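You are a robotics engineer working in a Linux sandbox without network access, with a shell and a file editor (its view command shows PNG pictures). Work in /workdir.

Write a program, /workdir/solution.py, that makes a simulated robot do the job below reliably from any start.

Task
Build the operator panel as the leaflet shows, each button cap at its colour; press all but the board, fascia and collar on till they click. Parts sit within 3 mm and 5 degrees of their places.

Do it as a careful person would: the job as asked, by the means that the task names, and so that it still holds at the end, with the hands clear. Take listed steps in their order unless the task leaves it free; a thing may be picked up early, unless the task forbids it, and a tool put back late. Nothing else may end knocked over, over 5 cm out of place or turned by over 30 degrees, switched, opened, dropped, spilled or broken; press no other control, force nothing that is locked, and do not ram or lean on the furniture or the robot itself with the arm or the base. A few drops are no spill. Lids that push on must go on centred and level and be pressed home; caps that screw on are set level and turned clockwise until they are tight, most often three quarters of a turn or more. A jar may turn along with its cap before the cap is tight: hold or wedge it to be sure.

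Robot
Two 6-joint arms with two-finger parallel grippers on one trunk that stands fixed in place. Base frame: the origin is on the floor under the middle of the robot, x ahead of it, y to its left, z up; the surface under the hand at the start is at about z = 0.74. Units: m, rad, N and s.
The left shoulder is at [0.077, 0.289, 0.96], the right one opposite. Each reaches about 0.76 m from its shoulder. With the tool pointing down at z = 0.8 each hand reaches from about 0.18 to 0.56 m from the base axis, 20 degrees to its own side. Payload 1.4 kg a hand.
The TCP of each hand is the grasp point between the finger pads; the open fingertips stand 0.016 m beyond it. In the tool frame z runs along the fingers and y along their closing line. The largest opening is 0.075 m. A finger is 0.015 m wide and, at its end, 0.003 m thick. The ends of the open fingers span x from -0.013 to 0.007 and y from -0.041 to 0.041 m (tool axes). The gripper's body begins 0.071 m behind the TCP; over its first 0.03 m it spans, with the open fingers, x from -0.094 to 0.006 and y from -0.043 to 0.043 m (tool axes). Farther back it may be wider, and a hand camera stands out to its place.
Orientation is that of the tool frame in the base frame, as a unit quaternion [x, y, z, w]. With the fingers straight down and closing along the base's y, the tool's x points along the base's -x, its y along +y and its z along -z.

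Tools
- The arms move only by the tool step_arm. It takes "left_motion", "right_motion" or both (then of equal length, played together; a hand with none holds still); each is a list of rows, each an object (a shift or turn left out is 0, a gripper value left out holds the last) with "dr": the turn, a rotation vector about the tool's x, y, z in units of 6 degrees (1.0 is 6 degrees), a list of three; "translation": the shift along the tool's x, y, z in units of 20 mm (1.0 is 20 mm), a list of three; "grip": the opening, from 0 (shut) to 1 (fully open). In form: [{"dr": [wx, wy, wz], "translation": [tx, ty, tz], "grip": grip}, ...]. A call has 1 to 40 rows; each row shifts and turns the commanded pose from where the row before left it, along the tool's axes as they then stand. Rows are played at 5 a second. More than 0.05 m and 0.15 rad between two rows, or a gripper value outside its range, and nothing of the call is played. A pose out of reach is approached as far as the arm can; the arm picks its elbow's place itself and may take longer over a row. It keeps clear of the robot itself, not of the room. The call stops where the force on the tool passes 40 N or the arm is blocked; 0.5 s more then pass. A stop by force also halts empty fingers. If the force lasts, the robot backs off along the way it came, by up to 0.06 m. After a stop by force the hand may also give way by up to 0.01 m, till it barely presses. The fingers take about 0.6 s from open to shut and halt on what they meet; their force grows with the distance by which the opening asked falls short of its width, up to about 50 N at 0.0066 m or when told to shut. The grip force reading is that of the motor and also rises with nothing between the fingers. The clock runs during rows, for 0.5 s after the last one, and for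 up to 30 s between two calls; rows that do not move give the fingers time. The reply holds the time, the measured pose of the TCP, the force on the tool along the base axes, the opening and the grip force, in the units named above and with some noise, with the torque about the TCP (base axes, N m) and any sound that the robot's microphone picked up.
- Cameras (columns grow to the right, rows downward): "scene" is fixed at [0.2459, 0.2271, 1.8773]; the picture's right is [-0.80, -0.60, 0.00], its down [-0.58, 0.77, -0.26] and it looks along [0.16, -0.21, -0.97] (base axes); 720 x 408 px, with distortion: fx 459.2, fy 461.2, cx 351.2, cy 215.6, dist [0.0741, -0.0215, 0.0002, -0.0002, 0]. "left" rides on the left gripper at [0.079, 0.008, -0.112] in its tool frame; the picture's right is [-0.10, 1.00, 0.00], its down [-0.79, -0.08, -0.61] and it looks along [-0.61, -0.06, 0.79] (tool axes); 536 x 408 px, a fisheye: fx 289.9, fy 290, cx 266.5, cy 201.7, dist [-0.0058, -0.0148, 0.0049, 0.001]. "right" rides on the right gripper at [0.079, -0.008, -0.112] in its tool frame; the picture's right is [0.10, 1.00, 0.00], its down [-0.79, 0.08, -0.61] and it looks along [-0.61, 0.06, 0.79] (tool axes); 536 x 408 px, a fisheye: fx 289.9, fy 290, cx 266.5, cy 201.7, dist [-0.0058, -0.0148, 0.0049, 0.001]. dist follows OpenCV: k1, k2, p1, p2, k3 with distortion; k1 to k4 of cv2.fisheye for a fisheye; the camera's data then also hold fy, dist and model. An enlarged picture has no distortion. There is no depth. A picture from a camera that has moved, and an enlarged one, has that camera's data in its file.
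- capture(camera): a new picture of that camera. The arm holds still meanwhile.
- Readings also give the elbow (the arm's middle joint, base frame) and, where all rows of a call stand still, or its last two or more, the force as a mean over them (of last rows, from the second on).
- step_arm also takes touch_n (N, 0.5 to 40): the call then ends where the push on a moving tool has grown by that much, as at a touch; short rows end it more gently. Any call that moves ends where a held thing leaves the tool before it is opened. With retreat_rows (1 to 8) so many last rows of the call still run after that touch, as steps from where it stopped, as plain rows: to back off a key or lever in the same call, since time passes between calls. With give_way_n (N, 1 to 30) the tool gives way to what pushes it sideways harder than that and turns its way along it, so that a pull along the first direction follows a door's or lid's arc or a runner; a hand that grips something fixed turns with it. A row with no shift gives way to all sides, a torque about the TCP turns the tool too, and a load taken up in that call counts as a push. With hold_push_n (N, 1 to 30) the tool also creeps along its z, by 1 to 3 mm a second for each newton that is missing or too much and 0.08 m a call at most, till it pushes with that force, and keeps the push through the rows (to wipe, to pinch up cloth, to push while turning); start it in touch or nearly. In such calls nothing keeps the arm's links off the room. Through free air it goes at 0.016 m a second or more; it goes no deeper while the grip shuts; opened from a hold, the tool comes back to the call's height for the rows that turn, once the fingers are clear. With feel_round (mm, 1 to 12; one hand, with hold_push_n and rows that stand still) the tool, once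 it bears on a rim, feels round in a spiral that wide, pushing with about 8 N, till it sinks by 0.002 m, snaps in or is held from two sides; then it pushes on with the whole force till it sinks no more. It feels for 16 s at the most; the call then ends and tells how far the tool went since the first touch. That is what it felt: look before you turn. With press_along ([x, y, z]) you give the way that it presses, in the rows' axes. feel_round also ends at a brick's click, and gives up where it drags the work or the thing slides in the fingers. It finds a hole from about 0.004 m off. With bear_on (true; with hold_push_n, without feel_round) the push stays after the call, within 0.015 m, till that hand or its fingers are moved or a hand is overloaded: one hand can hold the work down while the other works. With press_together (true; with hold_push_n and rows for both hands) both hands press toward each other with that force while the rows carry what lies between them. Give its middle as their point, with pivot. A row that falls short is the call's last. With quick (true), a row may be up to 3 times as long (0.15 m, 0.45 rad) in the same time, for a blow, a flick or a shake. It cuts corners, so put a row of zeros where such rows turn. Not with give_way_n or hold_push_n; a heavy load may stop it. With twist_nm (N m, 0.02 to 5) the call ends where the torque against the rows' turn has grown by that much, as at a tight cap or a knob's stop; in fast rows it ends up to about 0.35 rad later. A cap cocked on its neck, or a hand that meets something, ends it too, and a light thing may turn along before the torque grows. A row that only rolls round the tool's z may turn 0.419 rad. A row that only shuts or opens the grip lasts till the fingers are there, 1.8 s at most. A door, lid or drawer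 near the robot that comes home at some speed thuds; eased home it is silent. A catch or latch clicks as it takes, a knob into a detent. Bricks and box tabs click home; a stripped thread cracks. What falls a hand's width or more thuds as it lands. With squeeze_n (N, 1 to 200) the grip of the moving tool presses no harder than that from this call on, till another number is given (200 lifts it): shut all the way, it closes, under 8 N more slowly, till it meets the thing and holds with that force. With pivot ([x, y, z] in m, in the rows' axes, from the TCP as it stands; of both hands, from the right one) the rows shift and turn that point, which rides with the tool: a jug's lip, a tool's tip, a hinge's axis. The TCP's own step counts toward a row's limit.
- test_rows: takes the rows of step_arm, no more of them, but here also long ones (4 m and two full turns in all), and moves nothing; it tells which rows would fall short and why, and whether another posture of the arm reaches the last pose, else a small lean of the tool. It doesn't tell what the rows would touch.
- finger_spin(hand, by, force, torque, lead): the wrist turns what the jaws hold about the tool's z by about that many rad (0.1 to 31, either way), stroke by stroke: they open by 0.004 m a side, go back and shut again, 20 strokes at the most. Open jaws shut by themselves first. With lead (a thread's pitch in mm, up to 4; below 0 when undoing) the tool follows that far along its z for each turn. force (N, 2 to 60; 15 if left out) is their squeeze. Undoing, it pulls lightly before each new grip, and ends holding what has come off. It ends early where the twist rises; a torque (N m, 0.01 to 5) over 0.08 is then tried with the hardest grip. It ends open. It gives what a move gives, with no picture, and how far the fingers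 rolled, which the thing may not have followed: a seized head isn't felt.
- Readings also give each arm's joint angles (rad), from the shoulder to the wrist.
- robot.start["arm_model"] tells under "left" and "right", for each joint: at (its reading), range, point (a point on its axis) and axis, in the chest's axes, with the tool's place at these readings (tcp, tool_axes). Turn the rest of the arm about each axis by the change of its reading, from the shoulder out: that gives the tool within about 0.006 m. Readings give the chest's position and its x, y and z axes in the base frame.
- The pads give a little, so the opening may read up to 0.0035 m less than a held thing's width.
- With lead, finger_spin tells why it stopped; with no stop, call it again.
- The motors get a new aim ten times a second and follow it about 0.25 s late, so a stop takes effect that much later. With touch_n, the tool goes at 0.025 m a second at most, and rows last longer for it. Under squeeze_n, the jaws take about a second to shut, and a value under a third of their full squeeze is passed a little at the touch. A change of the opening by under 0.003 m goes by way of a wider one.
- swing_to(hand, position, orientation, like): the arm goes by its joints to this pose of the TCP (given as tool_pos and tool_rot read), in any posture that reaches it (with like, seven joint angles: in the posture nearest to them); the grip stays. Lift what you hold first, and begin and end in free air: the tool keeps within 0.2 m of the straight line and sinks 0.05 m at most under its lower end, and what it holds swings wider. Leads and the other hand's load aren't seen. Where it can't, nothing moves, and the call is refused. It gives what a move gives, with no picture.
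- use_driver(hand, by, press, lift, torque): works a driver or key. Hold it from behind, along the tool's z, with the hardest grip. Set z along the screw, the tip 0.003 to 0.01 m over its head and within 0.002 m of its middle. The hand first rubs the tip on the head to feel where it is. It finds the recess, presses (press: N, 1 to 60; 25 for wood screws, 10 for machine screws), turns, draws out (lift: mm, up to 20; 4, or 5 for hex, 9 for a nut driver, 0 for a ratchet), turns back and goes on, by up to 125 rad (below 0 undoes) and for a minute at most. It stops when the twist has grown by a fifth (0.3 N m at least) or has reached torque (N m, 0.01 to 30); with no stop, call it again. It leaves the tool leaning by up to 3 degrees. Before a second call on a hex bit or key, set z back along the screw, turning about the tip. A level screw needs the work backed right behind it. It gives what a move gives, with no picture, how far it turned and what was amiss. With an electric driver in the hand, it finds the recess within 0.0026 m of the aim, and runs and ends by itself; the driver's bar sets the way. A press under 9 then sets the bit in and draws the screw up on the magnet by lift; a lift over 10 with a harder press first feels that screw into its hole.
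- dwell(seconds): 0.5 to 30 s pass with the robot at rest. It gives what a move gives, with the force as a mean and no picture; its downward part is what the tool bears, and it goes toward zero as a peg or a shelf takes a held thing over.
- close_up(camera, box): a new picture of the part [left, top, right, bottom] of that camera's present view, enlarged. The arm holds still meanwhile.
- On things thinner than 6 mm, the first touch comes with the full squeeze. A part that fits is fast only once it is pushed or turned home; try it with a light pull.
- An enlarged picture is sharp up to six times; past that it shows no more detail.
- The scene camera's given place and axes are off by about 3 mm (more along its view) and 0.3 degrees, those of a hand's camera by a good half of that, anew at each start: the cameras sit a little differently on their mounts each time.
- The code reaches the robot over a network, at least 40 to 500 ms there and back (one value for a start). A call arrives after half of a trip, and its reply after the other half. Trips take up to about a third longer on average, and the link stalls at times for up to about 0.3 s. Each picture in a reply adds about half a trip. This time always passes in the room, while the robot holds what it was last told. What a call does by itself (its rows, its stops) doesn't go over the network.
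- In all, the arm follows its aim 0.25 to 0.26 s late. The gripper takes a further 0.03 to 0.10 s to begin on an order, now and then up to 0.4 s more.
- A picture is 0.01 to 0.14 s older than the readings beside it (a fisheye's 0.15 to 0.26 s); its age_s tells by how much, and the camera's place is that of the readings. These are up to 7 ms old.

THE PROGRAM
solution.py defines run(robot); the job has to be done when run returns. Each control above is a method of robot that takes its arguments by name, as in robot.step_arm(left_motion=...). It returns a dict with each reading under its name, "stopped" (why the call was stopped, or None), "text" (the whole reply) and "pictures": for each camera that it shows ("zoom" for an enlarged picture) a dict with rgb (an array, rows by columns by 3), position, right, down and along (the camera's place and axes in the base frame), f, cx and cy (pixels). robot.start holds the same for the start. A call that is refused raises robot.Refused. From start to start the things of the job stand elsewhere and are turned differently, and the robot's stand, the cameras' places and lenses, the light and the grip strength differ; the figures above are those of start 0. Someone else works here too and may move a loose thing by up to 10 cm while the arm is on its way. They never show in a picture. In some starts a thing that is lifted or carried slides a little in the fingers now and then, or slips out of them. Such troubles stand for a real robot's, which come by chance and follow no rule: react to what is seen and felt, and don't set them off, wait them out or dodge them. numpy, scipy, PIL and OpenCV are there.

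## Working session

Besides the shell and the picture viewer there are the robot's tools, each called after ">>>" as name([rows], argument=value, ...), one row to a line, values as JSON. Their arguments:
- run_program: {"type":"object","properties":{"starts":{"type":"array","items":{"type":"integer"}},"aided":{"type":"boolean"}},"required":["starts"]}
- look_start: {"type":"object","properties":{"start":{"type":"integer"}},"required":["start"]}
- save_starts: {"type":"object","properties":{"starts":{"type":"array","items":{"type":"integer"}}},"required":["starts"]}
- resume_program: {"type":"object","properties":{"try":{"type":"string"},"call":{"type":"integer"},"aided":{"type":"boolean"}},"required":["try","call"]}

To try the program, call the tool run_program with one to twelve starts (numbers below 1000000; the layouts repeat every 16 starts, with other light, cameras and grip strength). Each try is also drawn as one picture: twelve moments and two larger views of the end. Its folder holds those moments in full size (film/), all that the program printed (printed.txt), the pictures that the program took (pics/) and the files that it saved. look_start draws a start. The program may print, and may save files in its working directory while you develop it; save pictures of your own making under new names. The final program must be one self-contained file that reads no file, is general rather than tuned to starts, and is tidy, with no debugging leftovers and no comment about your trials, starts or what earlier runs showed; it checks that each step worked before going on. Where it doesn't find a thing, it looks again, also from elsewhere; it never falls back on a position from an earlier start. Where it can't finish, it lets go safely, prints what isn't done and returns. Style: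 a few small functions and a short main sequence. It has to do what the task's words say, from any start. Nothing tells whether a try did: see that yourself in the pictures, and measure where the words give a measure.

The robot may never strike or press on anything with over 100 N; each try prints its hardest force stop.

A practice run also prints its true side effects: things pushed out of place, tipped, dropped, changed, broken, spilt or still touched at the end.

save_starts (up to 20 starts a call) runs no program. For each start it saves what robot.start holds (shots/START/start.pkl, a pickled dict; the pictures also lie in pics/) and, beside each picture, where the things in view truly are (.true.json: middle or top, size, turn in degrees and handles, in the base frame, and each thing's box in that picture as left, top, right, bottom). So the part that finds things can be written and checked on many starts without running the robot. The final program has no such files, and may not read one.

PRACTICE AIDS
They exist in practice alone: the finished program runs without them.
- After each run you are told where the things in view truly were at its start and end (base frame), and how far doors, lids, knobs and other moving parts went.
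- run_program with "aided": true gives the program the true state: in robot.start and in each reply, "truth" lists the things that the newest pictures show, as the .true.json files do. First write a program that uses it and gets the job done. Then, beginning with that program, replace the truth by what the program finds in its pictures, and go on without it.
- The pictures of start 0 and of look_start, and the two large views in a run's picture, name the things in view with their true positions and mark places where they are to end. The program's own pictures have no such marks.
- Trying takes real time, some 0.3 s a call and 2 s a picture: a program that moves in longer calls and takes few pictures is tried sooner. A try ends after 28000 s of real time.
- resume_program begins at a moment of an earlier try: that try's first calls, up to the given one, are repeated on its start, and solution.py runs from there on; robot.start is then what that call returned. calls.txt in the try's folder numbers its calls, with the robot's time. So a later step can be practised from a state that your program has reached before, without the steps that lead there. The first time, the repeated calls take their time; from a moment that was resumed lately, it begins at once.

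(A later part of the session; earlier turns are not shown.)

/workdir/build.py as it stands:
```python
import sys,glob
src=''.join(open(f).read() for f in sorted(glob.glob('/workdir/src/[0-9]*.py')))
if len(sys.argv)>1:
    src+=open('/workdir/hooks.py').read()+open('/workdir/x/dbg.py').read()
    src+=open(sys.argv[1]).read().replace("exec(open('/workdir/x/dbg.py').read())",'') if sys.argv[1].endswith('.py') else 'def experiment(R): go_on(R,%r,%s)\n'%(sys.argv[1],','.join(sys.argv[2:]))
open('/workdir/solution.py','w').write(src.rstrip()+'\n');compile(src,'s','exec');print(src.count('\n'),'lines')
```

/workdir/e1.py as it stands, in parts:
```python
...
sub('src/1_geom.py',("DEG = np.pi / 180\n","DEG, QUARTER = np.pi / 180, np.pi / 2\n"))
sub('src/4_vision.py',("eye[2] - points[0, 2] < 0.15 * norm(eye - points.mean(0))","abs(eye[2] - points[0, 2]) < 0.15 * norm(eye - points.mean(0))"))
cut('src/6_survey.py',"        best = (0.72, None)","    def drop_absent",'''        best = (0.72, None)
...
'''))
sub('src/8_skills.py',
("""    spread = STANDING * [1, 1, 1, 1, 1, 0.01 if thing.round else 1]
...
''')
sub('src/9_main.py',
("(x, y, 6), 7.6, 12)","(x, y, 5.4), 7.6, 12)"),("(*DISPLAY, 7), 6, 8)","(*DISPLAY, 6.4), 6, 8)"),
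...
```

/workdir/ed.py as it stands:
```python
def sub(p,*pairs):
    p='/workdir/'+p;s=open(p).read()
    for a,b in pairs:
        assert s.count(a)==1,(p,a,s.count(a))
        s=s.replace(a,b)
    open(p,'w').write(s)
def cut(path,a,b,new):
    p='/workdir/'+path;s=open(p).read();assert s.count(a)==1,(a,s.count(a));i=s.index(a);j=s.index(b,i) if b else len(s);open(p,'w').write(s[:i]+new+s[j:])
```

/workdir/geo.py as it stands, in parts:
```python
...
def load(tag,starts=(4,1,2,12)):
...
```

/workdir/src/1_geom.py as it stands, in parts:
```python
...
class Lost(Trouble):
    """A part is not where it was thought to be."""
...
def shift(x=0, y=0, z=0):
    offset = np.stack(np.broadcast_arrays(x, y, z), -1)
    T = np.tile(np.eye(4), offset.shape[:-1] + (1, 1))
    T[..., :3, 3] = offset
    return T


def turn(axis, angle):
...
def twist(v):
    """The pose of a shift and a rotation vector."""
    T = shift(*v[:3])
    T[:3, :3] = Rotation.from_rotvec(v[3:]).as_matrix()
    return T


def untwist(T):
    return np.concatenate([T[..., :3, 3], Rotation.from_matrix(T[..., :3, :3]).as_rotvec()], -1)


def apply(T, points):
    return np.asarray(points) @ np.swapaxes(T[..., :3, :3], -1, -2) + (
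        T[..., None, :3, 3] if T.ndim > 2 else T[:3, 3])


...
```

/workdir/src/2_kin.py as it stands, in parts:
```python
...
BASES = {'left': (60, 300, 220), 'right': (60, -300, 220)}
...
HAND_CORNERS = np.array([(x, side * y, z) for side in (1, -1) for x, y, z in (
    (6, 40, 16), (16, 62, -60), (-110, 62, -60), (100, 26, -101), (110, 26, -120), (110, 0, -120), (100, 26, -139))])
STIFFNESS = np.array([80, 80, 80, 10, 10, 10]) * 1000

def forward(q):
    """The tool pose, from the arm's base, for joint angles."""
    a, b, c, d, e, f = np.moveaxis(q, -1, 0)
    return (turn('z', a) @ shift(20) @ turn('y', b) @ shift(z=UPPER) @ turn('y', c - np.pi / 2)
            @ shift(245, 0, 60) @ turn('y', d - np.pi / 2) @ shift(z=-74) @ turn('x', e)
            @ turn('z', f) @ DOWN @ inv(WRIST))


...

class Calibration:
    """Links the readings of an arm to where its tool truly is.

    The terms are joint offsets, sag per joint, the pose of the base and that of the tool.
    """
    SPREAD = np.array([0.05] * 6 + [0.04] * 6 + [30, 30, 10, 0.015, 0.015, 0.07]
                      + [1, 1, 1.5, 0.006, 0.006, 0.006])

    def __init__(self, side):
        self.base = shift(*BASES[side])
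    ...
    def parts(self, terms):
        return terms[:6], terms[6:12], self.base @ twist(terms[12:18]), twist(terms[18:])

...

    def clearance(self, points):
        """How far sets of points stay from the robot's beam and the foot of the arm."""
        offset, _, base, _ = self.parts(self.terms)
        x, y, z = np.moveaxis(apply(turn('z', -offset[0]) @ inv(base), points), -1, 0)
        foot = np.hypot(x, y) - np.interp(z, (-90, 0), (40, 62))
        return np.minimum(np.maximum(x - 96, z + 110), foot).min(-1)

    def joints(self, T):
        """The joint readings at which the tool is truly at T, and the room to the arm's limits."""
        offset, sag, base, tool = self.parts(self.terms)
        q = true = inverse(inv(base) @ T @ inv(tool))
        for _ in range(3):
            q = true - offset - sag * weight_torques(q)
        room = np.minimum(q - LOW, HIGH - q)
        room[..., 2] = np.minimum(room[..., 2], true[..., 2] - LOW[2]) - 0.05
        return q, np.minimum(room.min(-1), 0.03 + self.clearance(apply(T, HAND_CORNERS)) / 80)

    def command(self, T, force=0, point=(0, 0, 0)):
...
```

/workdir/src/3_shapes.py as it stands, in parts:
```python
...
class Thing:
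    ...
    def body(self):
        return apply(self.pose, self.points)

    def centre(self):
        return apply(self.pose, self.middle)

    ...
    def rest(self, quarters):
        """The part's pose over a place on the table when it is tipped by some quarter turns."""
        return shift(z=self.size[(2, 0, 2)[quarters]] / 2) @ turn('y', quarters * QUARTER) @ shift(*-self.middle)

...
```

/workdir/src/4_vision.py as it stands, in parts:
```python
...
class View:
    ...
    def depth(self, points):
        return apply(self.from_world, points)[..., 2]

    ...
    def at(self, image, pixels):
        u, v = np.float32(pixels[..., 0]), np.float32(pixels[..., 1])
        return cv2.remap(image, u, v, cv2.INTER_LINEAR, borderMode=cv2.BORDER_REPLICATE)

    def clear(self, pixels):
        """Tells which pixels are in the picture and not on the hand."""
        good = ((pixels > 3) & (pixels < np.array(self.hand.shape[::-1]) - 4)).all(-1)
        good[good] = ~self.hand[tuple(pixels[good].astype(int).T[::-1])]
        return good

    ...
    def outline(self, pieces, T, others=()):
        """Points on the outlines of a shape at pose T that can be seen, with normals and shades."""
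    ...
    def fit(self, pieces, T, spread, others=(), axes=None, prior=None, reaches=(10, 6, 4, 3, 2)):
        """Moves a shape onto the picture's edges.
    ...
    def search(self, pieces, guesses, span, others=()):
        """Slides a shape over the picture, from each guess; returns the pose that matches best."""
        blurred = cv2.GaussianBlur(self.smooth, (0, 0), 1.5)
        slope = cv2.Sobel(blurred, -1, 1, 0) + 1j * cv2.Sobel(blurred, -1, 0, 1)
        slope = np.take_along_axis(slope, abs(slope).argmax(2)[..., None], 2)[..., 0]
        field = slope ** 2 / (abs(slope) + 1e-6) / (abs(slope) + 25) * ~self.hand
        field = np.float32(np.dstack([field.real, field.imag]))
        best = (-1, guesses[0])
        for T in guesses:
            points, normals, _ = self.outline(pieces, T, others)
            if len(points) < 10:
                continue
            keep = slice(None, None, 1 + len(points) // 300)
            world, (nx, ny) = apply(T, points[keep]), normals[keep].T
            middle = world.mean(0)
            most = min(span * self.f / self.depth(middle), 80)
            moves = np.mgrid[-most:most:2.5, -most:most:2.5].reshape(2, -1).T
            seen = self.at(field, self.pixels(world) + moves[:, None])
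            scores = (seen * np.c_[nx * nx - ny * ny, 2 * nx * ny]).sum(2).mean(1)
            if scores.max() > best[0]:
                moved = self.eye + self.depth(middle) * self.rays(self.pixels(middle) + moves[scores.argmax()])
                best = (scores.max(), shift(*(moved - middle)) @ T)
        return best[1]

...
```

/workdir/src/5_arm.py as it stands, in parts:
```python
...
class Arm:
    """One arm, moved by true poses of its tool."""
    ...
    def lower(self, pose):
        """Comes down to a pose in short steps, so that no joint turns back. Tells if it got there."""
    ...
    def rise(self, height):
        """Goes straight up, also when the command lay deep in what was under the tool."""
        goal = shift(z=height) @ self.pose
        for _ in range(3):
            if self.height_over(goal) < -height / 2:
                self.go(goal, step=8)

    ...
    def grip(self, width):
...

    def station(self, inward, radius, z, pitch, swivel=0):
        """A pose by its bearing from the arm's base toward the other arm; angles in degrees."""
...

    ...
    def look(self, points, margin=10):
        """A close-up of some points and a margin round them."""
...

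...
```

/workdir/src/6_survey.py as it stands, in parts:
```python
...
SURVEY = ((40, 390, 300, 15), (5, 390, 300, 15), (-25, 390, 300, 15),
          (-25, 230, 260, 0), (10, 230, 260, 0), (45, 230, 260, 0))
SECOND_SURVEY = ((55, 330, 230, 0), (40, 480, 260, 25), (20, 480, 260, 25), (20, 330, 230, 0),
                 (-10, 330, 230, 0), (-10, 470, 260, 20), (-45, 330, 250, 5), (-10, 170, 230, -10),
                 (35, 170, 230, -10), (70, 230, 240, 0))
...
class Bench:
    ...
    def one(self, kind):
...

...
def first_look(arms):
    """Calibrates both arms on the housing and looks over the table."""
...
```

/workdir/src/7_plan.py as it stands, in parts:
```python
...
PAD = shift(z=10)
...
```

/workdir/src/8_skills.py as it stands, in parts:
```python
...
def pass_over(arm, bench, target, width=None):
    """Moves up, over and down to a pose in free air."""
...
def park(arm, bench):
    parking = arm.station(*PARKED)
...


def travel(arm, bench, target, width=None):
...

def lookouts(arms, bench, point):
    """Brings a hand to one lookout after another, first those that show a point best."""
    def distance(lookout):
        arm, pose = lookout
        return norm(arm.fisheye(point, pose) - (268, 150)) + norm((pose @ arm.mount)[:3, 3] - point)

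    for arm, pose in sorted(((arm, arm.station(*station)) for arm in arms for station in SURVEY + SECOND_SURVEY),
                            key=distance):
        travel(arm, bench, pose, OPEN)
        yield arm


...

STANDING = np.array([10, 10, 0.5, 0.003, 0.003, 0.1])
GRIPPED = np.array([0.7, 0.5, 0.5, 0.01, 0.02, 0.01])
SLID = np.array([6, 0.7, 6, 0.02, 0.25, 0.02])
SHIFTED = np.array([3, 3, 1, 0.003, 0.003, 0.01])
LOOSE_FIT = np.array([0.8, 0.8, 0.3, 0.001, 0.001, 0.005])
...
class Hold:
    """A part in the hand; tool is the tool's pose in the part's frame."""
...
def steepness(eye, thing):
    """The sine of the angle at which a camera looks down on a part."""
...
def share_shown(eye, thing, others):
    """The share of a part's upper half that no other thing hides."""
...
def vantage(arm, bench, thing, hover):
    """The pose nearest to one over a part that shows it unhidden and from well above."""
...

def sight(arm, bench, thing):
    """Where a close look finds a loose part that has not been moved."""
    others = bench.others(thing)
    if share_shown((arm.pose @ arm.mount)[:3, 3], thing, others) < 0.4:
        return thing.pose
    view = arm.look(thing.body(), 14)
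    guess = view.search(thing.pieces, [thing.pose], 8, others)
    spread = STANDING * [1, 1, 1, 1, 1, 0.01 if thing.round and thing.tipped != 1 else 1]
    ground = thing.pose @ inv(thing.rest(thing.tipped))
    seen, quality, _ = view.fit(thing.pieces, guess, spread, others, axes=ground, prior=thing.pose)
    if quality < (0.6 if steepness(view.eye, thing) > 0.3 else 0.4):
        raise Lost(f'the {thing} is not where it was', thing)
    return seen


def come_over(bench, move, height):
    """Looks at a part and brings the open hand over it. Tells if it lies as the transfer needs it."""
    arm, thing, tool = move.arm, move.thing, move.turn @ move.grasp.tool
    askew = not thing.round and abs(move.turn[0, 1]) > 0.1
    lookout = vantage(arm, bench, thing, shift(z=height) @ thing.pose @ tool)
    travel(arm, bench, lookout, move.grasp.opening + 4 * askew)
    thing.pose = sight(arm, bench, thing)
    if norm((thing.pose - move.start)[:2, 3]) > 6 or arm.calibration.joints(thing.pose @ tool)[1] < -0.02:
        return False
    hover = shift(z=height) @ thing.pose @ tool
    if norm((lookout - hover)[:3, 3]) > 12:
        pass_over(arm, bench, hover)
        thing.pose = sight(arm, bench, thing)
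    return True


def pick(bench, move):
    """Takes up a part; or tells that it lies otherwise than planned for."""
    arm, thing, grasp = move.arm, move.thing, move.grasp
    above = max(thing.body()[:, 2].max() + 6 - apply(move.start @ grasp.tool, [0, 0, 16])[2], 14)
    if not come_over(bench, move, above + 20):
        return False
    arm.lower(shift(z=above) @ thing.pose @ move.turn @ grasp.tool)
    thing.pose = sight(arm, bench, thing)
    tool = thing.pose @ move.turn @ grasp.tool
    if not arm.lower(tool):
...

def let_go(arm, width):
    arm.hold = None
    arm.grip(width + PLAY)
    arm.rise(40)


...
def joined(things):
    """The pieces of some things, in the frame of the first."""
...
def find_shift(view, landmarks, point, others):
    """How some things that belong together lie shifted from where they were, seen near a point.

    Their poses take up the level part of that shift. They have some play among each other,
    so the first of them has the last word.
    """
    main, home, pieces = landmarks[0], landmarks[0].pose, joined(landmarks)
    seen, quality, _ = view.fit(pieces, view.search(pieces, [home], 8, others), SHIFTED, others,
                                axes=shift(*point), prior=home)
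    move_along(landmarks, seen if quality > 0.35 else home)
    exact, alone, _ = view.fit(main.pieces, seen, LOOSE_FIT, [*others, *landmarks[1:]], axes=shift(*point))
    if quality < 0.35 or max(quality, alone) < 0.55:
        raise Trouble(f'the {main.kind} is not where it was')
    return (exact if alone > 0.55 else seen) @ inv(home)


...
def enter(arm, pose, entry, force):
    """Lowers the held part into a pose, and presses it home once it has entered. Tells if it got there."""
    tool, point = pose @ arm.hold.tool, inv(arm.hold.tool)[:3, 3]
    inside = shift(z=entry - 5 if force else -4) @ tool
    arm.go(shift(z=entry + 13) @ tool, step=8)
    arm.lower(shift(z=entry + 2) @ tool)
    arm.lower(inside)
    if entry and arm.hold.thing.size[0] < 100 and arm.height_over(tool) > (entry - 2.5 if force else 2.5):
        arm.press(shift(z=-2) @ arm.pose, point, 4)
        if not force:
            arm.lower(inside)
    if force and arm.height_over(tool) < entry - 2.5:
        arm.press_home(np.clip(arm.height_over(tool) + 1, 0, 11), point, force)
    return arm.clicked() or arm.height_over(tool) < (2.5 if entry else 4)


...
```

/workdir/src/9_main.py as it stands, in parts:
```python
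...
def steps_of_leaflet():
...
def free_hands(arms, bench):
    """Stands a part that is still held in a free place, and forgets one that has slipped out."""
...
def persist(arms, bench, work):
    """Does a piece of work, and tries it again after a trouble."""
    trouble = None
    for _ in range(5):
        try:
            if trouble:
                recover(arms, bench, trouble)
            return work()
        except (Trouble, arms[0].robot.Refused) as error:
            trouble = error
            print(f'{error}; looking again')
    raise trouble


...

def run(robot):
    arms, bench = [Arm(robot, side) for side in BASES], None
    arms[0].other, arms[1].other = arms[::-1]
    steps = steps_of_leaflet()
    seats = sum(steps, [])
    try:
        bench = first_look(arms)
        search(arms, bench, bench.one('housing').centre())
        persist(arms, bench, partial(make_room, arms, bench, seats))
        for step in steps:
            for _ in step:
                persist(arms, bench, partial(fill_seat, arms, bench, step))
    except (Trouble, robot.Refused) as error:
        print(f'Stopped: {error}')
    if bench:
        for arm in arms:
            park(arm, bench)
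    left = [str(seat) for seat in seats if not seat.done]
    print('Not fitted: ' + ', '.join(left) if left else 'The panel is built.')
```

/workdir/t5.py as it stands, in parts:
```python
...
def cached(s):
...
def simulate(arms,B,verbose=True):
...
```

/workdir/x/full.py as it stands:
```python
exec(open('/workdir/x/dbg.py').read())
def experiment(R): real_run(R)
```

```bash
cd /workdir && python - <<'E'
import ed
ed.sub('src/2_kin.py',
('''class Calibration:
''','''def clearance(points):
    """How far sets of points, taken from an arm's base, stay from the robot's beam and that arm's foot."""
    x, y, z = np.moveaxis(points, -1, 0)
    foot = np.hypot(x, y) - np.interp(z, (-90, 0), (40, 62))
    return np.minimum(np.maximum(x - 96, z + 110), foot).min(-1)


class Calibration:
'''),
('''    def clearance(self, points):
        """How far sets of points stay from the robot's beam and the foot of the arm."""
        offset, _, base, _ = self.parts(self.terms)
        x, y, z = np.moveaxis(apply(turn('z', -offset[0]) @ inv(base), points), -1, 0)
        foot = np.hypot(x, y) - np.interp(z, (-90, 0), (40, 62))
        return np.minimum(np.maximum(x - 96, z + 110), foot).min(-1)
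''','''    def clearance(self, points):
        offset, _, base, _ = self.parts(self.terms)
        return clearance(apply(turn('z', -offset[0]) @ inv(base), points))
'''),
('''        return q, np.minimum(room.min(-1), 0.03 + self.clearance(apply(T, HAND_CORNERS)) / 80)
''','''        gap = np.minimum(self.clearance(apply(T, HAND_CORNERS)), clearance(apply(forward(q), HAND_CORNERS)) - KEPT_CLEAR)
        return q, np.minimum(room.min(-1), 0.03 + gap / 80)
'''),
('STIFFNESS =','KEPT_CLEAR = 21\nSTIFFNESS ='))
ed.sub('src/4_vision.py',('self.depth(middle), 80)','self.depth(middle), 110)'))
ed.sub('src/8_skills.py',
('STANDING = np.array([10, 10, 0.5, 0.003, 0.003, 0.1])','STANDING = np.array([10, 10, 3, 0.006, 0.006, 0.1])'),
('GRIPPED = np.array([0.7, 0.5, 0.5,','GRIPPED = np.array([1, 0.5, 0.8,'),
('SHIFTED = np.array([3, 3, 1, 0.003, 0.003, 0.01])','SHIFTED = np.array([3, 3, 2.5, 0.005, 0.005, 0.01])'),
('''    for arm, pose in sorted(((arm, arm.station(*station)) for arm in arms for station in SURVEY + SECOND_SURVEY),
                            key=distance):
''','''    stations = [(arm, arm.station(*station)) for arm in arms if not arm.hold for station in SURVEY + SECOND_SURVEY]
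    for arm, pose in sorted(stations, key=distance):
'''),
('"""Brings a hand to one lookout','"""Brings a free hand to one lookout'),
('''    main, home, pieces = landmarks[0], landmarks[0].pose, joined(landmarks)
''','''    main, home, pieces = landmarks[0], landmarks[0].pose, joined(landmarks)
    if len(view.outline(pieces, home, others)[0]) < 40:
        return np.eye(4)
'''),
('(2.5 if entry else 4)','(2.5 if entry else 7)'))
ed.cut('src/8_skills.py','def sight(','def let_go(','''def sight(arm, bench, thing):
    """Where a close look, or else a wider one, finds a loose part."""
    others = bench.others(thing)
    eye = (arm.pose @ arm.mount)[:3, 3]
    if share_shown(eye, thing, others) < 0.4:
        return thing.pose
    spread = STANDING * [1, 1, 1, 1, 1, 0.01 if thing.round and thing.tipped != 1 else 1]
    ground = thing.pose @ inv(thing.rest(thing.tipped))
    for margin, least in ((14, 0.6 if steepness(eye, thing) > 0.3 else 0.4), (40, 0.7)):
        view = arm.look(thing.body(), margin)
        guess = view.search(thing.pieces, [thing.pose], 0.6 * margin, others)
        seen, quality, _ = view.fit(thing.pieces, guess, spread, others, axes=ground, prior=thing.pose)
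        if quality > least:
            return seen
    raise Lost(f'the {thing} is not where it was', thing)


def come_over(bench, move, height):
    """Looks at a part and brings the open hand over it. Tells if it lies as the transfer needs it."""
    arm, thing, tool = move.arm, move.thing, move.turn @ move.grasp.tool
    askew = not thing.round and abs(move.turn[0, 1]) > 0.1
    lookout = vantage(arm, bench, thing, shift(z=height) @ thing.pose @ tool)
    travel(arm, bench, lookout, move.grasp.opening + 4 * askew)
    thing.pose = sight(arm, bench, thing)
    if norm((thing.pose - move.start)[:2, 3]) > 6 or arm.calibration.joints(thing.pose @ tool)[1] < -0.02:
        thing.pose = shift(z=(move.start - thing.pose)[2, 3]) @ thing.pose
        return False
    hover = shift(z=height) @ thing.pose @ tool
    if norm((lookout - hover)[:3, 3]) > 12:
        pass_over(arm, bench, hover)
        thing.pose = sight(arm, bench, thing)
    return True


def reach_round(bench, move, above):
    """Lowers the open fingers round a part, with a last look just above it; returns the pose aimed at."""
    arm, thing, tool = move.arm, move.thing, move.turn @ move.grasp.tool
    for _ in range(4):
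        arm.lower(shift(z=above) @ thing.pose @ tool)
        thing.pose = sight(arm, bench, thing)
        if arm.lower(thing.pose @ tool):
            return thing.pose @ tool
        arm.rise(above + 20)
    raise Lost(f'the fingers did not get down to the {thing}', thing)


def pick(bench, move):
    """Takes up a part; or tells that it lies otherwise than planned for."""
    arm, thing, grasp = move.arm, move.thing, move.grasp
    above = max(thing.body()[:, 2].max() + 6 - apply(move.start @ grasp.tool, [0, 0, 16])[2], 14)
    if not come_over(bench, move, above + 20):
        return False
    tool = reach_round(bench, move, above)
    arm.grip(0)
    if not -4.5 < arm.width - grasp.width < 1.5:
        let_go(arm, grasp.width)
        raise Lost(f'the {thing} was not gripped', thing)
    arm.sounds.clear()
    miss = untwist(inv(tool @ PAD) @ arm.pose @ PAD) * [1, 0, 1, 0, 1, 0]
    arm.hold = Hold(thing, grasp.tool @ PAD @ twist(miss) @ inv(PAD), arm.width)
    arm.rise(30)
    return True


''')
E
cat t29.py plans.sh t5.py; python t29.py '028*'
```

```text
# offsets at the snap (along the tool's heading, across it) by kind and pitch
import re,glob,sys,numpy as np,collections
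from dv import *
out=collections.defaultdict(list)
for d in sorted(glob.glob('runs/'+sys.argv[1])):
    r=pickle.load(open(d+'/rec.pkl','rb'));calls={c[0]:c for c in r['calls']}
    for blk in open(d+'/log.txt').read().split('=====')[1:]:
        m=re.match(r' (\d+) (?:\w+ )??(\w+) ([lr]) p(\d+) w(\d+) .*FINAL',blk)
        if not m: continue
        L=[l for l in blk.split('THUMB')[0].split('\n') if re.match(r'\s+\d+ (lower|press)',l) and len(l.split(':')[1].split('Fz')[0].split())==6]
        if not L: continue
        l=L[-1];n=int(l.split()[0]);v=np.array(l.split(':')[1].split('Fz')[0].split(),float)
        if v[2]>2.5: continue
        T=readpose(calls[n][3],'left' if m[3]=='l' else 'right');h=heading(T)
        e=apply(turn('z',-h),v[:3]);out[m[2]].append((int(m[4]),*e,blk.count('CAUGHT')))
for k,v in out.items():
    v=np.array(sorted(v));print(k,len(v),'mean',v[:,1:4].mean(0),'sd',v[:,1:4].std(0),'caught',v[:,4].sum());print('   ',' '.join('p%d:%.1f,%.1f%s'%(a[0],a[1],a[2],'(%d)'%a[4] if a[4] else '') for a in v))
export OMP_NUM_THREADS=1; (python t5.py 0 1 2 3 4 5 6 7 > v/p0.txt 2>&1 &  python t5.py 8 9 10 11 12 13 14 15 > v/p1.txt 2>&1; wait); cat v/p0.txt v/p1.txt
from dv import *
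import time
src=open('hooks.py').read();exec(src[src.index('def unplain'):src.index('def restore')])
def layout(s):
    f=sorted(glob.glob(f'runs/0[12][19]_start{s+16}/rec.pkl'))[-1];d=pickle.load(open(f,'rb'));arms,B,_=unplain(None,list(d['snaps'].values())[-1])
    if '019' in f:
        r=Run(f.split('/')[1]);C=Bench(B.things[0]);[C.place_leaflet(r.view(n)) for n,v in r.views.items() if v['caller'].startswith('scan')];B.one('leaflet').pose=C.one('leaflet').pose
    return arms,B
def cached(s):
    import os
    if not os.path.exists(f'v/lay{s}.pkl'):
        exec(src[src.index('def plain'):src.index('def snap')],globals());open(f'v/lay{s}.pkl','wb').write(plain(*layout(s)))
    return unplain(None,open(f'v/lay{s}.pkl','rb').read())[:2]
def desc(m):
    g=m.grasp.tool;return '%s%s p%.0f w%.0f'%(m.arm.side[0],'!' if m.final else '(%.0f,%.0f,%.0f)'%(*m.end[:2,3],heading(m.end)/DEG),np.degrees(np.arccos(-g[2,2])),m.grasp.width)+(' t%.0f'%(tilt(m.end)/DEG) if tilt(m.end)>.01 else '')
def simulate(arms,B,verbose=True):
    out=[];n=0;S=steps_of_leaflet()
    for s,c in zip(S[6],'green blue white orange yellow green'.split()): s.colour=c
    while m:=early_transfer(arms,B,sum(S,[])):
        out.append('early %s %s'%(m.thing.kind,desc(m)));m.thing.pose=m.end;n+=1
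        if n>8: break
    for seats in S:
        txt=[];kind=seats[0].kind;k=0
        while seats:
            try:
                k+=1
                if k>16: raise Trouble('LOOP')
                seat,m=next_transfer(arms,B,seats);n+=1;m.thing.pose=m.end
                if m.thing.kind!=kind: txt.append('[%s]'%m.thing.kind)
                elif not m.final or kind in('window','screen','board','fascia'): txt.append(desc(m))
                if m.final: m.thing.pose=seat.pose(B);m.thing.loose=False;seats.remove(seat)
            except Trouble as e:
                txt.append('FAIL '+str(e));seat=seats.pop();t=[t for t in B.things if seat.takes(t)][0]
                if verbose: why(B,arms,t,seat.pose(B))
                t.pose=seat.pose(B);t.loose=False
        if txt: out.append(kind+':'+' '.join(txt))
    return n,out
def why(B,arms,t,goal):
    rel=Relief(B,B.others(t));G=grasps_of(t);tu=turns_of(t);o=[]
    class Free:
        cost=staticmethod(lambda p:np.zeros(p.shape[:-2]))
    for name,P in(('start',t.pose),('end',goal)):
        for a in arms:
            c=reach_costs(a,rel,P@tu,G,True).min(0);c0=reach_costs(a,Free,P@tu,G,True).min(0)
            f=lambda c:' '.join('w%.0f:%d..%d'%(w,*np.percentile([np.degrees(np.arccos(-g[2,2])).round() for g in G.tool[np.isfinite(c)&(G.width==w)]],[0,100])) for w in np.unique(G.width[np.isfinite(c)]))
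            o.append(f'{name} {a.side[0]} ok[{f(c)}] reach[{f(c0)}]')
    print('  ',t.kind,t.pose[:2,3].round(),'%.0f'%(heading(t.pose)/DEG),'->',goal[:2,3].round(),'; '.join(o))
if __name__=='__main__':
  for s in map(int,sys.argv[1:]):
    arms,B=cached(s);t0=time.time();n,out=simulate(arms,B)
    print(s,n,'%.0fs'%(time.time()-t0),' | '.join(out),flush=True)
board 4 mean [ 0.75 -0.15 -1.23] sd [0.76 1.33 0.55] caught 1.0
    p5:-0.0,1.9(1) p10:0.5,-1.8 p25:0.6,-0.6 p35:2.0,-0.1
screen 2 mean [ 0.32  0.09 -0.95] sd [0.25 1.01 0.05] caught 0.0
    p20:0.1,1.1 p45:0.6,-0.9
relay 6 mean [ 0.5   0.19 -0.75] sd [0.51 0.56 0.39] caught 0.0
    p5:0.1,-0.3 p10:0.3,-0.4 p15:0.0,0.5 p15:0.3,-0.1 p25:0.7,0.2 p25:1.5,1.3
fascia 3 mean [ 0.37 -0.33 -0.73] sd [0.49 0.27 0.75] caught 0.0
    p20:-0.3,-0.3 p35:0.8,-0.0 p45:0.6,-0.7
rivet 10 mean [ 0.17 -0.16 -0.46] sd [0.72 0.43 0.43] caught 0.0
    p10:-0.2,0.8 p10:0.1,-0.3 p10:0.9,-0.5 p15:-0.3,-0.1 p15:0.1,-0.5 p15:0.6,-0.4 p20:1.3,-0.8 p25:-0.2,-0.1 p25:0.7,0.1 p40:-1.3,0.3
window 2 mean [ 0.23  1.15 -0.1 ] sd [0.17 0.75 0.6 ] caught 0.0
    p25:0.1,1.9 p50:0.4,0.4
cap 12 mean [-0.03 -0.27 -0.92] sd [0.62 0.54 0.51] caught 2.0
    p10:-0.1,-0.2 p10:0.4,0.8 p10:0.5,0.4 p10:0.6,0.0 p15:0.5,-0.9 p20:-0.3,-0.4 p20:-0.1,0.4 p20:0.6,-0.7 p25:-1.1,-0.9 p25:-0.1,-0.6 p30:0.1,-0.8 p35:-1.4,-0.4(2)
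knob 4 mean [-0.06  0.13 -0.6 ] sd [1.01 0.22 0.64] caught 4.0
    p10:1.0,0.1 p20:0.1,-0.2 p20:0.4,0.2 p50:-1.7,0.4(4)
collar 2 mean [ 0.29  0.   -0.75] sd [0.1  0.12 0.45] caught 0.0
    p20:0.4,-0.1 p30:0.2,0.1
mushroom 2 mean [ 0.3  -0.75 -0.4 ] sd [0.26 1.   0.7 ] caught 1.0
    p25:0.6,0.2 p35:0.0,-1.7(1)
```

```bash
cd /workdir && python - <<'E'
import ed
ed.sub('src/8_skills.py',
(''' for arm in arms if not arm.hold for station''',''' for arm in arms for station'''),
('"""Brings a free hand to one lookout','"""Brings a hand to one lookout'))
ed.sub('src/9_main.py',('    for _ in range(5):\n        try:','    for _ in range(7):\n        try:'))
ed.cut('src/9_main.py','def run(robot)',None,'''def build(arms, bench, steps):
    """Takes the steps in their order. However that ends, the hands are emptied and taken clear."""
    try:
        search(arms, bench, bench.one('housing').centre())
        persist(arms, bench, partial(make_room, arms, bench, sum(steps, [])))
        for step in steps:
            for _ in step:
                persist(arms, bench, partial(fill_seat, arms, bench, step))
    finally:
        free_hands(arms, bench)
        for arm in arms:
            park(arm, bench)


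def run(robot):
    steps = steps_of_leaflet()
    try:
        arms = [Arm(robot, side) for side in BASES]
        arms[0].other, arms[1].other = arms[::-1]
        build(arms, first_look(arms), steps)
    except (Trouble, robot.Refused) as error:
        print(f'Stopped: {error}')
    left = [str(seat) for step in steps for seat in step if not seat.done]
    print('Not fitted: ' + ', '.join(left) if left else 'The panel is built.')
''')
E
ls shots; ls shots/* | head -20; python - <<'E'
import json,glob
f=sorted(glob.glob('/workdir/shots/*/pics/*scene*.true.json')+glob.glob('/workdir/shots/*/*scene*.true.json'))
print(len(f),f[:3])
d=json.load(open(f[0]));print(str(d)[:700])
E
```

```text
0
1
10
11
12
13
14
15
2
3
4
5
6
7
8
9
shots/0:
pics
start.pkl

shots/1:
pics
start.pkl

shots/10:
pics
start.pkl

shots/11:
pics
start.pkl

shots/12:
pics
start.pkl

16 ['/workdir/shots/0/pics/000_scene.true.json', '/workdir/shots/1/pics/000_scene.true.json', '/workdir/shots/10/pics/000_scene.true.json']
{'time_s': 0.0, 'things': [{'name': 'green circuit board', 'centre': [0.572, 0.305, 0.767], 'size': [0.196, 0.128, 0.054], 'yaw': -86.0, 'tilt': 0, 'foot_top_z': [0.74, 0.794], 'box': [179, 235, 270, 331]}, {'name': 'black fascia', 'centre': [0.682, -0.297, 0.747], 'size': [0.24, 0.15, 0.013], 'yaw': -10.0, 'tilt': 0, 'foot_top_z': [0.74, 0.753], 'box': [290, 34, 389, 126]}, {'name': 'yellow collar', 'centre': [0.337, -0.311, 0.744], 'size': [0.044, 0.044, 0.009], 'yaw': -74.0, 'tilt': 0, 'foot_top_z': [0.74, 0.749], 'box': [439, 139, 455, 153]}, {'name': 'orange relay', 'centre': [0.636, 0.043, 0.749], 'size': [0.022, 0.018, 0.019], 'yaw': 2.0, 'tilt': 0, 'foot_top_z': [0.74, 0.759], 'box':
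```

>>> save_starts(starts=[900002,900018,900034,900050,900066,900082,900098,900114,900130,900146,900162,900178])

```text
shots/900002: start.pkl, pics/000_scene.true.json, pics/000_right.true.json, pics/000_left.true.json
shots/900018: start.pkl, pics/000_scene.true.json, pics/000_right.true.json, pics/000_left.true.json
shots/900034: start.pkl, pics/000_scene.true.json, pics/000_right.true.json, pics/000_left.true.json
shots/900050: start.pkl, pics/000_scene.true.json, pics/000_right.true.json, pics/000_left.true.json
shots/900066: start.pkl, pics/000_scene.true.json, pics/000_right.true.json, pics/000_left.true.json
shots/900082: start.pkl, pics/000_scene.true.json, pics/000_right.true.json, pics/000_left.true.json
shots/900098: start.pkl, pics/000_scene.true.json, pics/000_right.true.json, pics/000_left.true.json
shots/900114: start.pkl, pics/000_scene.true.json, pics/000_right.true.json, pics/000_left.true.json
shots/900130: start.pkl, pics/000_scene.true.json, pics/000_right.true.json, pics/000_left.true.json
shots/900146: start.pkl, pics/000_scene.true.json, pics/000_right.true.json, pics/000_left.true.json
shots/900162: start.pkl, pics/000_scene.true.json, pics/000_right.true.json, pics/000_left.true.json
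shots/900178: start.pkl, pics/000_scene.true.json, pics/000_right.true.json, pics/000_left.true.json
```

```bash
cd /workdir && python - <<'E'
import json,glob,numpy as np,pickle
np.set_printoptions(precision=1,suppress=True,linewidth=200)
ref=None
for s in ['2']+[str(900002+16*k) for k in range(12)]:
    d=json.load(open(f'shots/{s}/pics/000_scene.true.json'))['things'];D={}
    for t in d: D.setdefault(t['name'],[]).append(t)
    P={k:np.array(v[0]['centre'][:2])*1000 for k,v in D.items() if len(v)==1}
    st=pickle.load(open(f'shots/{s}/start.pkl','rb'))
    if ref is None: ref=P;print(list(P))
    ks=[k for k in P if k in ref];A=np.array([ref[k] for k in ks]);B=np.array([P[k] for k in ks])
    a=(A-A.mean(0))@[1,1j];b=(B-B.mean(0))@[1,1j];r=np.angle((b*a.conj()).sum());res=abs(b-a*np.exp(1j*r)).max()
    t=B.mean(0)@[1,1j]-A.mean(0)@[1,1j]*np.exp(1j*r)
    print(s,len(ks),'yaw %.1f shift %.0f %.0f resid %.1f'%(np.degrees(r),t.real,t.imag,res),st['chest position'],np.round(st['chest axes'][0],3))
E
```

```text
['green circuit board', 'black fascia', 'yellow collar', 'blue screen', 'white glass window', 'green button cap', 'blue button cap', 'white button cap', 'orange button cap', 'yellow button cap']
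2 10 yaw -0.0 shift 0 0 resid 0.0 [-0.0001, 0.0001, 0.9598] [ 1. -0.  0.]
900002 10 yaw -0.0 shift 0 0 resid 0.0 [0.0001, 0.0, 0.9599] [ 1. -0.  0.]
900018 10 yaw -0.0 shift 0 0 resid 0.0 [-0.0, -0.0, 0.9599] [ 1. -0.  0.]
900034 10 yaw -0.0 shift 0 0 resid 0.0 [0.0, -0.0002, 0.9599] [ 1. -0.  0.]
900050 10 yaw -0.0 shift 0 0 resid 0.0 [0.0, -0.0, 0.9601] [ 1. -0.  0.]
900066 10 yaw 0.0 shift -0 0 resid 0.8 [-0.0, 0.0001, 0.9601] [1. 0. 0.]
900082 10 yaw -0.0 shift 0 0 resid 0.0 [0.0002, -0.0, 0.9598] [ 1. -0.  0.]
900098 10 yaw -0.0 shift 0 0 resid 0.0 [-0.0, -0.0001, 0.9601] [ 1. -0.  0.]
900114 10 yaw -0.0 shift 0 0 resid 0.0 [0.0001, -0.0001, 0.9601] [ 1. -0.  0.]
900130 10 yaw -0.0 shift 0 0 resid 0.0 [-0.0002, -0.0001, 0.9601] [ 1. -0.  0.]
900146 10 yaw -0.0 shift 0 0 resid 0.0 [-0.0001, 0.0001, 0.9598] [ 1. -0.  0.]
900162 10 yaw -0.0 shift 0 0 resid 0.0 [0.0001, 0.0001, 0.9601] [ 1. -0.  0.]
900178 10 yaw -0.0 shift 0 0 resid 0.0 [0.0001, 0.0, 0.9601] [ 1. -0.  0.]
```

```bash
cd /workdir && rm -rf shots/9000* shots/9001* && time bash plans.sh
```

```text
0 21 14s early relay l(440,204,-0) p40 w18 | board:l! p10 w34 | screen:r! p40 w32 | fascia:r! p50 w70 | window:l! p25 w48
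1 20 12s board:l! p10 w34 | screen:l! p5 w32 | fascia:l! p45 w70 | window:l! p10 w48
2 26 24s early relay l(488,204,-0) p50 w18 | early rivet l(422,95,-28) p50 w14 | board:l! p25 w34 | screen:l! p50 w32 | fascia:[knob] [rivet] r(584,-228,-20) p35 w70 l(656,372,-20) p45 w35 l! p20 w70 | window:l! p50 w48
3 21 15s board:l! p5 w34 | screen:l! p5 w32 | fascia:r(560,-180,-0) p10 w35 l! p40 w35 | window:l! p0 w48
4 21 16s board:l! p10 w34 | screen:l! p5 w32 | fascia:r! p35 w35 | window:l! p0 w48 | knob:r(320,-60,15) p10 w22
5 23 19s board:l! p15 w47 | screen:l! p30 w32 | fascia:[cap] [rivet] r(488,-180,-20) p25 w35 l! p45 w35 | window:l! p30 w48
6 24 24s early rivet l(434,47,-31) p55 w14 | board:l(632,300,-120) p15 w15 l! p15 w34 | screen:l(656,156,-20) p25 w32 l! p50 w32 | fascia:r(656,-300,-60) p40 w70 r! p50 w70 | window:l! p50 w48
7 26 24s early knob l(440,-156,-45) p40 w22 | early screen l(488,276,-60) p35 w72 | board:l! p40 w15 | screen:l! p25 w32 | fascia:r(656,-252,-20) p35 w70 [rivet] [window] r(392,300,80) p45 w35 l! p45 w35 | window:l! p25 w48
8 20 12s board:l! p10 w34 | screen:l! p10 w72 | fascia:r! p35 w35 | window:l! p5 w48
9 26 27s board:l! p20 w34 | screen:l! p15 w72 | fascia:[rivet] [rivet] [window] [rivet] r(632,-348,-40) p25 w70 r(392,324,80) p50 w35 l! p40 w35 | window:l! p20 w48
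10 21 15s board:l! p25 w34 | screen:l! p5 w32 | fascia:r(560,-180,-40) p25 w70 l! p45 w35 | window:l! p5 w48
11 20 14s board:l! p10 w34 | screen:r! p30 w32 | fascia:r! p40 w70 | window:l! p35 w48
12 20 12s board:l! p10 w34 | screen:l! p10 w32 | fascia:l! p50 w70 | window:l! p5 w48
13 25 23s board:l! p40 w34 | screen:l! p30 w72 | fascia:[cap] [knob] r(632,-132,-0) p45 w35 l(632,420,-20) p50 w35 l! p25 w70 | window:l! p25 w48 t15 | cap:r(488,12,30) p20 w18
14 20 12s board:l! p10 w34 | screen:l! p5 w32 | fascia:l! p50 w70 | window:l! p0 w48
15 22 16s board:l! p15 w34 | screen:l! p10 w32 | fascia:[cap] r(560,-180,-20) p15 w35 l! p40 w35 | window:l! p10 w48
real	2m27.200s
user	4m33.659s
sys	0m2.453s
```

```bash
cd /workdir && cat > t37.py <<'E'
from t5 import *
seed0=int(sys.argv[1])
for seed in range(seed0,seed0+int(sys.argv[2])):
  for s in (2,6,7,9,13,0,5,12,14,15,10,11,1,3,4,8):
    rng=np.random.default_rng(seed*100+s);arms,B=cached(s)
    for a in arms:
        a.calibration.terms[1:6]=rng.normal(0,.035,5);a.calibration.terms[12:14]+=rng.normal(0,2,2)
    t0=time.time();n,out=simulate(arms,B,False)
    print(seed,s,n,'%.0fs'%(time.time()-t0),' | '.join(o for o in out if 'FAIL' in o),flush=True)
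E
OMP_NUM_THREADS=1 nohup nice -n 19 python t37.py 0 4 > v/pert.txt 2>&1 &
python build.py x/full.py
```

```text
1968 lines
```

>>> run_program(starts=[106,107,108,110])

```text
start 106: the program ran to its end; ended at 1150 s after 753 calls; force stops 0; side effects: none; picture: runs/030_start106/film.png
truly, at the start (base frame, m): green circuit board middle [0.686, 0.407, 0.767], turned -103.0 degrees; black fascia middle [0.566, -0.165, 0.747], turned -81.0 degrees; yellow collar middle [0.338, -0.337, 0.744], turned -48.0 degrees; orange relay middle [0.502, 0.546, 0.749], turned -162.0 degrees; orange relay middle [0.36, 0.175, 0.749], turned 104.0 degrees; blue screen middle [0.436, 0.429, 0.747], turned 65.0 degrees; grey push rivet middle [0.563, -0.005, 0.753], turned 100.0 degrees; grey push rivet middle [0.597, 0.088, 0.753], turned -67.0 degrees; grey push rivet middle [0.319, 0.283, 0.753], turned 4.0 degrees; grey push rivet middle [0.278, 0.292, 0.753], turned 113.0 degrees; white glass window middle [0.304, 0.462, 0.747], turned -104.0 degrees; green button cap middle [0.317, -0.128, 0.748], turned -96.0 degrees; blue button cap middle [0.419, -0.288, 0.748], turned -92.0 degrees; white button cap middle [0.384, -0.012, 0.748], turned -20.0 degrees; orange button cap middle [0.326, 0.018, 0.748], turned -17.0 degrees; yellow button cap middle [0.413, -0.106, 0.748], turned -130.0 degrees
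truly, at the end (base frame, m): green circuit board middle [0.465, 0.15, 0.779], turned -90.0 degrees; black fascia middle [0.465, 0.15, 0.781], turned -90.0 degrees; yellow collar middle [0.482, 0.076, 0.792], turned 30.0 degrees; orange relay middle [0.446, 0.106, 0.768], turned 90.0 degrees; orange relay middle [0.445, 0.198, 0.768], turned 90.0 degrees; blue screen middle [0.487, 0.163, 0.77], turned -90.0 degrees; grey push rivet middle [0.528, 0.258, 0.786], turned 133.0 degrees; grey push rivet middle [0.528, 0.042, 0.786], turned -76.0 degrees; grey push rivet middle [0.402, 0.042, 0.786], turned -33.0 degrees; grey push rivet middle [0.402, 0.258, 0.786], turned 41.0 degrees; white glass window middle [0.487, 0.162, 0.79], turned 90.0 degrees; green button cap middle [0.417, 0.22, 0.797], turned -52.0 degrees; blue button cap middle [0.417, 0.192, 0.797], turned -32.0 degrees; white button cap middle [0.418, 0.164, 0.797], turned -27.0 degrees; orange button cap middle [0.418, 0.136, 0.797], turned -3.0 degrees; yellow button cap middle [0.418, 0.108, 0.797], turned -93.0 degrees
the relay is not where it was; looking again
the fascia is not where it was; looking again
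The panel is built.
calls 753 real 1721 wait 1635

start 107: the program ran to its end; ended at 2344 s after 1306 calls; force stops 0; side effects: none; picture: runs/030_start107/film.png
truly, at the start (base frame, m): green circuit board middle [0.559, 0.249, 0.767], turned -93.0 degrees; black fascia middle [0.572, -0.422, 0.747], turned -77.0 degrees; yellow collar middle [0.338, -0.465, 0.744], turned 6.0 degrees; orange relay middle [0.396, 0.059, 0.749], turned 41.0 degrees; orange relay middle [0.362, 0.162, 0.749], turned 180.0 degrees; blue screen middle [0.303, 0.204, 0.747], turned -96.0 degrees; grey push rivet middle [0.437, 0.201, 0.753], turned 102.0 degrees; grey push rivet middle [0.353, 0.118, 0.753], turned 27.0 degrees; grey push rivet middle [0.42, -0.22, 0.753], turned -32.0 degrees; grey push rivet middle [0.396, 0.238, 0.753], turned -95.0 degrees; white glass window middle [0.38, 0.361, 0.747], turned 75.0 degrees; green button cap middle [0.527, -0.238, 0.748], turned 169.0 degrees; blue button cap middle [0.403, -0.315, 0.748], turned 70.0 degrees; white button cap middle [0.386, -0.132, 0.748], turned 106.0 degrees; orange button cap middle [0.432, -0.271, 0.748], turned -171.0 degrees; yellow button cap middle [0.361, -0.338, 0.748], turned -107.0 degrees
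truly, at the end (base frame, m): green circuit board middle [0.514, 0.0, 0.779], turned -90.0 degrees; black fascia middle [0.514, -0.001, 0.781], turned -90.0 degrees; yellow collar middle [0.338, -0.465, 0.744], turned 6.0 degrees; orange relay middle [0.495, -0.044, 0.768], turned 89.0 degrees; orange relay middle [0.495, 0.048, 0.768], turned -90.0 degrees; blue screen middle [0.536, 0.011, 0.77], turned -91.0 degrees; grey push rivet middle [0.452, 0.108, 0.786], turned 95.0 degrees; grey push rivet middle [0.45, -0.108, 0.786], turned -4.0 degrees; grey push rivet middle [0.576, -0.109, 0.786], turned -30.0 degrees; grey push rivet middle [0.578, 0.107, 0.786], turned -90.0 degrees; white glass window middle [0.536, 0.011, 0.79], turned -90.0 degrees; green button cap middle [0.527, -0.238, 0.748], turned 169.0 degrees; blue button cap middle [0.403, -0.315, 0.748], turned 70.0 degrees; white button cap middle [0.386, -0.132, 0.748], turned 106.0 degrees; orange button cap middle [0.432, -0.271, 0.748], turned -171.0 degrees; yellow button cap middle [0.361, -0.338, 0.748], turned -107.0 degrees
the relay is not where it was; looking again
the colours on the fascia could not be matched with the caps; looking again
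the colours on the fascia could not be matched with the caps; looking again
the colours on the fascia could not be matched with the caps; looking again
the colours on the fascia could not be matched with the caps; looking again
the colours on the fascia could not be matched with the caps; looking again
the colours on the fascia could not be matched with the caps; looking again
the colours on the fascia could not be matched with the caps; looking again
Stopped: the colours on the fascia could not be matched with the caps
Not fitted: cap, cap, cap, cap, cap, cap, knob, knob, collar, mushroom
calls 1306 real 2768 wait 2676

start 108: the program ran to its end; ended at 1212 s after 753 calls; force stops 0; side effects: none; picture: runs/030_start108/film.png
truly, at the start (base frame, m): green circuit board middle [0.497, 0.564, 0.767], turned -93.0 degrees; black fascia middle [0.559, -0.163, 0.747], turned -117.0 degrees; yellow collar middle [0.284, -0.112, 0.744], turned 99.0 degrees; orange relay middle [0.594, 0.268, 0.749], turned -96.0 degrees; orange relay middle [0.261, 0.136, 0.749], turned 76.0 degrees; blue screen middle [0.539, 0.352, 0.747], turned 22.0 degrees; grey push rivet middle [0.351, 0.436, 0.753], turned -124.0 degrees; grey push rivet middle [0.344, -0.153, 0.753], turned 141.0 degrees; grey push rivet middle [0.267, 0.294, 0.753], turned -157.0 degrees; grey push rivet middle [0.361, 0.157, 0.753], turned 123.0 degrees; white glass window middle [0.377, 0.354, 0.747], turned 7.0 degrees; green button cap middle [0.389, -0.167, 0.748], turned -139.0 degrees; blue button cap middle [0.535, -0.345, 0.748], turned 54.0 degrees; white button cap middle [0.296, 0.014, 0.748], turned -60.0 degrees; orange button cap middle [0.306, -0.183, 0.748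], turned -112.0 degrees; yellow button cap middle [0.37, -0.285, 0.748], turned 47.0 degrees
truly, at the end (base frame, m): green circuit board middle [0.465, 0.15, 0.779], turned -90.0 degrees; black fascia middle [0.465, 0.15, 0.781], turned -90.0 degrees; yellow collar middle [0.483, 0.075, 0.792], turned 142.0 degrees; orange relay middle [0.446, 0.106, 0.768], turned -90.0 degrees; orange relay middle [0.446, 0.198, 0.767], turned 90.0 degrees; blue screen middle [0.487, 0.162, 0.77], turned -90.0 degrees; grey push rivet middle [0.528, 0.258, 0.786], turned -157.0 degrees; grey push rivet middle [0.402, 0.042, 0.786], turned 161.0 degrees; grey push rivet middle [0.402, 0.258, 0.786], turned 116.0 degrees; grey push rivet middle [0.528, 0.042, 0.786], turned 117.0 degrees; white glass window middle [0.487, 0.162, 0.79], turned -90.0 degrees; green button cap middle [0.418, 0.08, 0.797], turned -118.0 degrees; blue button cap middle [0.418, 0.192, 0.797], turned 124.0 degrees; white button cap middle [0.418, 0.164, 0.797], turned -20.0 degrees; orange button cap middle [0.418, 0.136, 0.797], turned -105.0 degrees; yellow button cap middle [0.418, 0.108, 0.797], turned 88.0 degrees
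the orange cap is not where it was; looking again
The panel is built.
calls 753 real 1908 wait 1816

start 110: the program ran to its end; ended at 1296 s after 705 calls; force stops 0; side effects: none; picture: runs/030_start110/film.png
truly, at the start (base frame, m): green circuit board middle [0.524, 0.503, 0.767], turned -94.0 degrees; black fascia middle [0.608, -0.093, 0.747], turned -64.0 degrees; yellow collar middle [0.306, -0.194, 0.744], turned -23.0 degrees; orange relay middle [0.339, 0.501, 0.749], turned -97.0 degrees; orange relay middle [0.298, 0.479, 0.749], turned -72.0 degrees; blue screen middle [0.364, 0.568, 0.747], turned -152.0 degrees; grey push rivet middle [0.362, 0.104, 0.753], turned 27.0 degrees; grey push rivet middle [0.601, 0.118, 0.753], turned 49.0 degrees; grey push rivet middle [0.541, 0.365, 0.753], turned 97.0 degrees; grey push rivet middle [0.27, 0.146, 0.753], turned -160.0 degrees; white glass window middle [0.371, 0.392, 0.747], turned 67.0 degrees; green button cap middle [0.398, -0.13, 0.748], turned -116.0 degrees; blue button cap middle [0.287, -0.101, 0.748], turned -142.0 degrees; white button cap middle [0.418, 0.044, 0.748], turned 144.0 degrees; orange button cap middle [0.329, -0.025, 0.748], turned -69.0 degrees; yellow button cap middle [0.286, -0.051, 0.748], turned -46.0 degrees
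truly, at the end (base frame, m): green circuit board middle [0.465, 0.201, 0.779], turned -90.0 degrees; black fascia middle [0.465, 0.2, 0.781], turned -90.0 degrees; yellow collar middle [0.483, 0.126, 0.792], turned 17.0 degrees; orange relay middle [0.446, 0.157, 0.768], turned -90.0 degrees; orange relay middle [0.446, 0.249, 0.767], turned -90.0 degrees; blue screen middle [0.487, 0.213, 0.77], turned 90.0 degrees; grey push rivet middle [0.402, 0.308, 0.786], turned 65.0 degrees; grey push rivet middle [0.528, 0.308, 0.786], turned 75.0 degrees; grey push rivet middle [0.528, 0.092, 0.786], turned 58.0 degrees; grey push rivet middle [0.402, 0.092, 0.786], turned 165.0 degrees; white glass window middle [0.487, 0.212, 0.79], turned -90.0 degrees; green button cap middle [0.418, 0.13, 0.797], turned -89.0 degrees; blue button cap middle [0.418, 0.242, 0.797], turned -125.0 degrees; white button cap middle [0.418, 0.214, 0.797], turned 168.0 degrees; orange button cap middle [0.418, 0.186, 0.797], turned -57.0 degrees; yellow button cap middle [0.418, 0.158, 0.797], turned -28.0 degrees
The panel is built.
calls 705 real 1956 wait 1879
```

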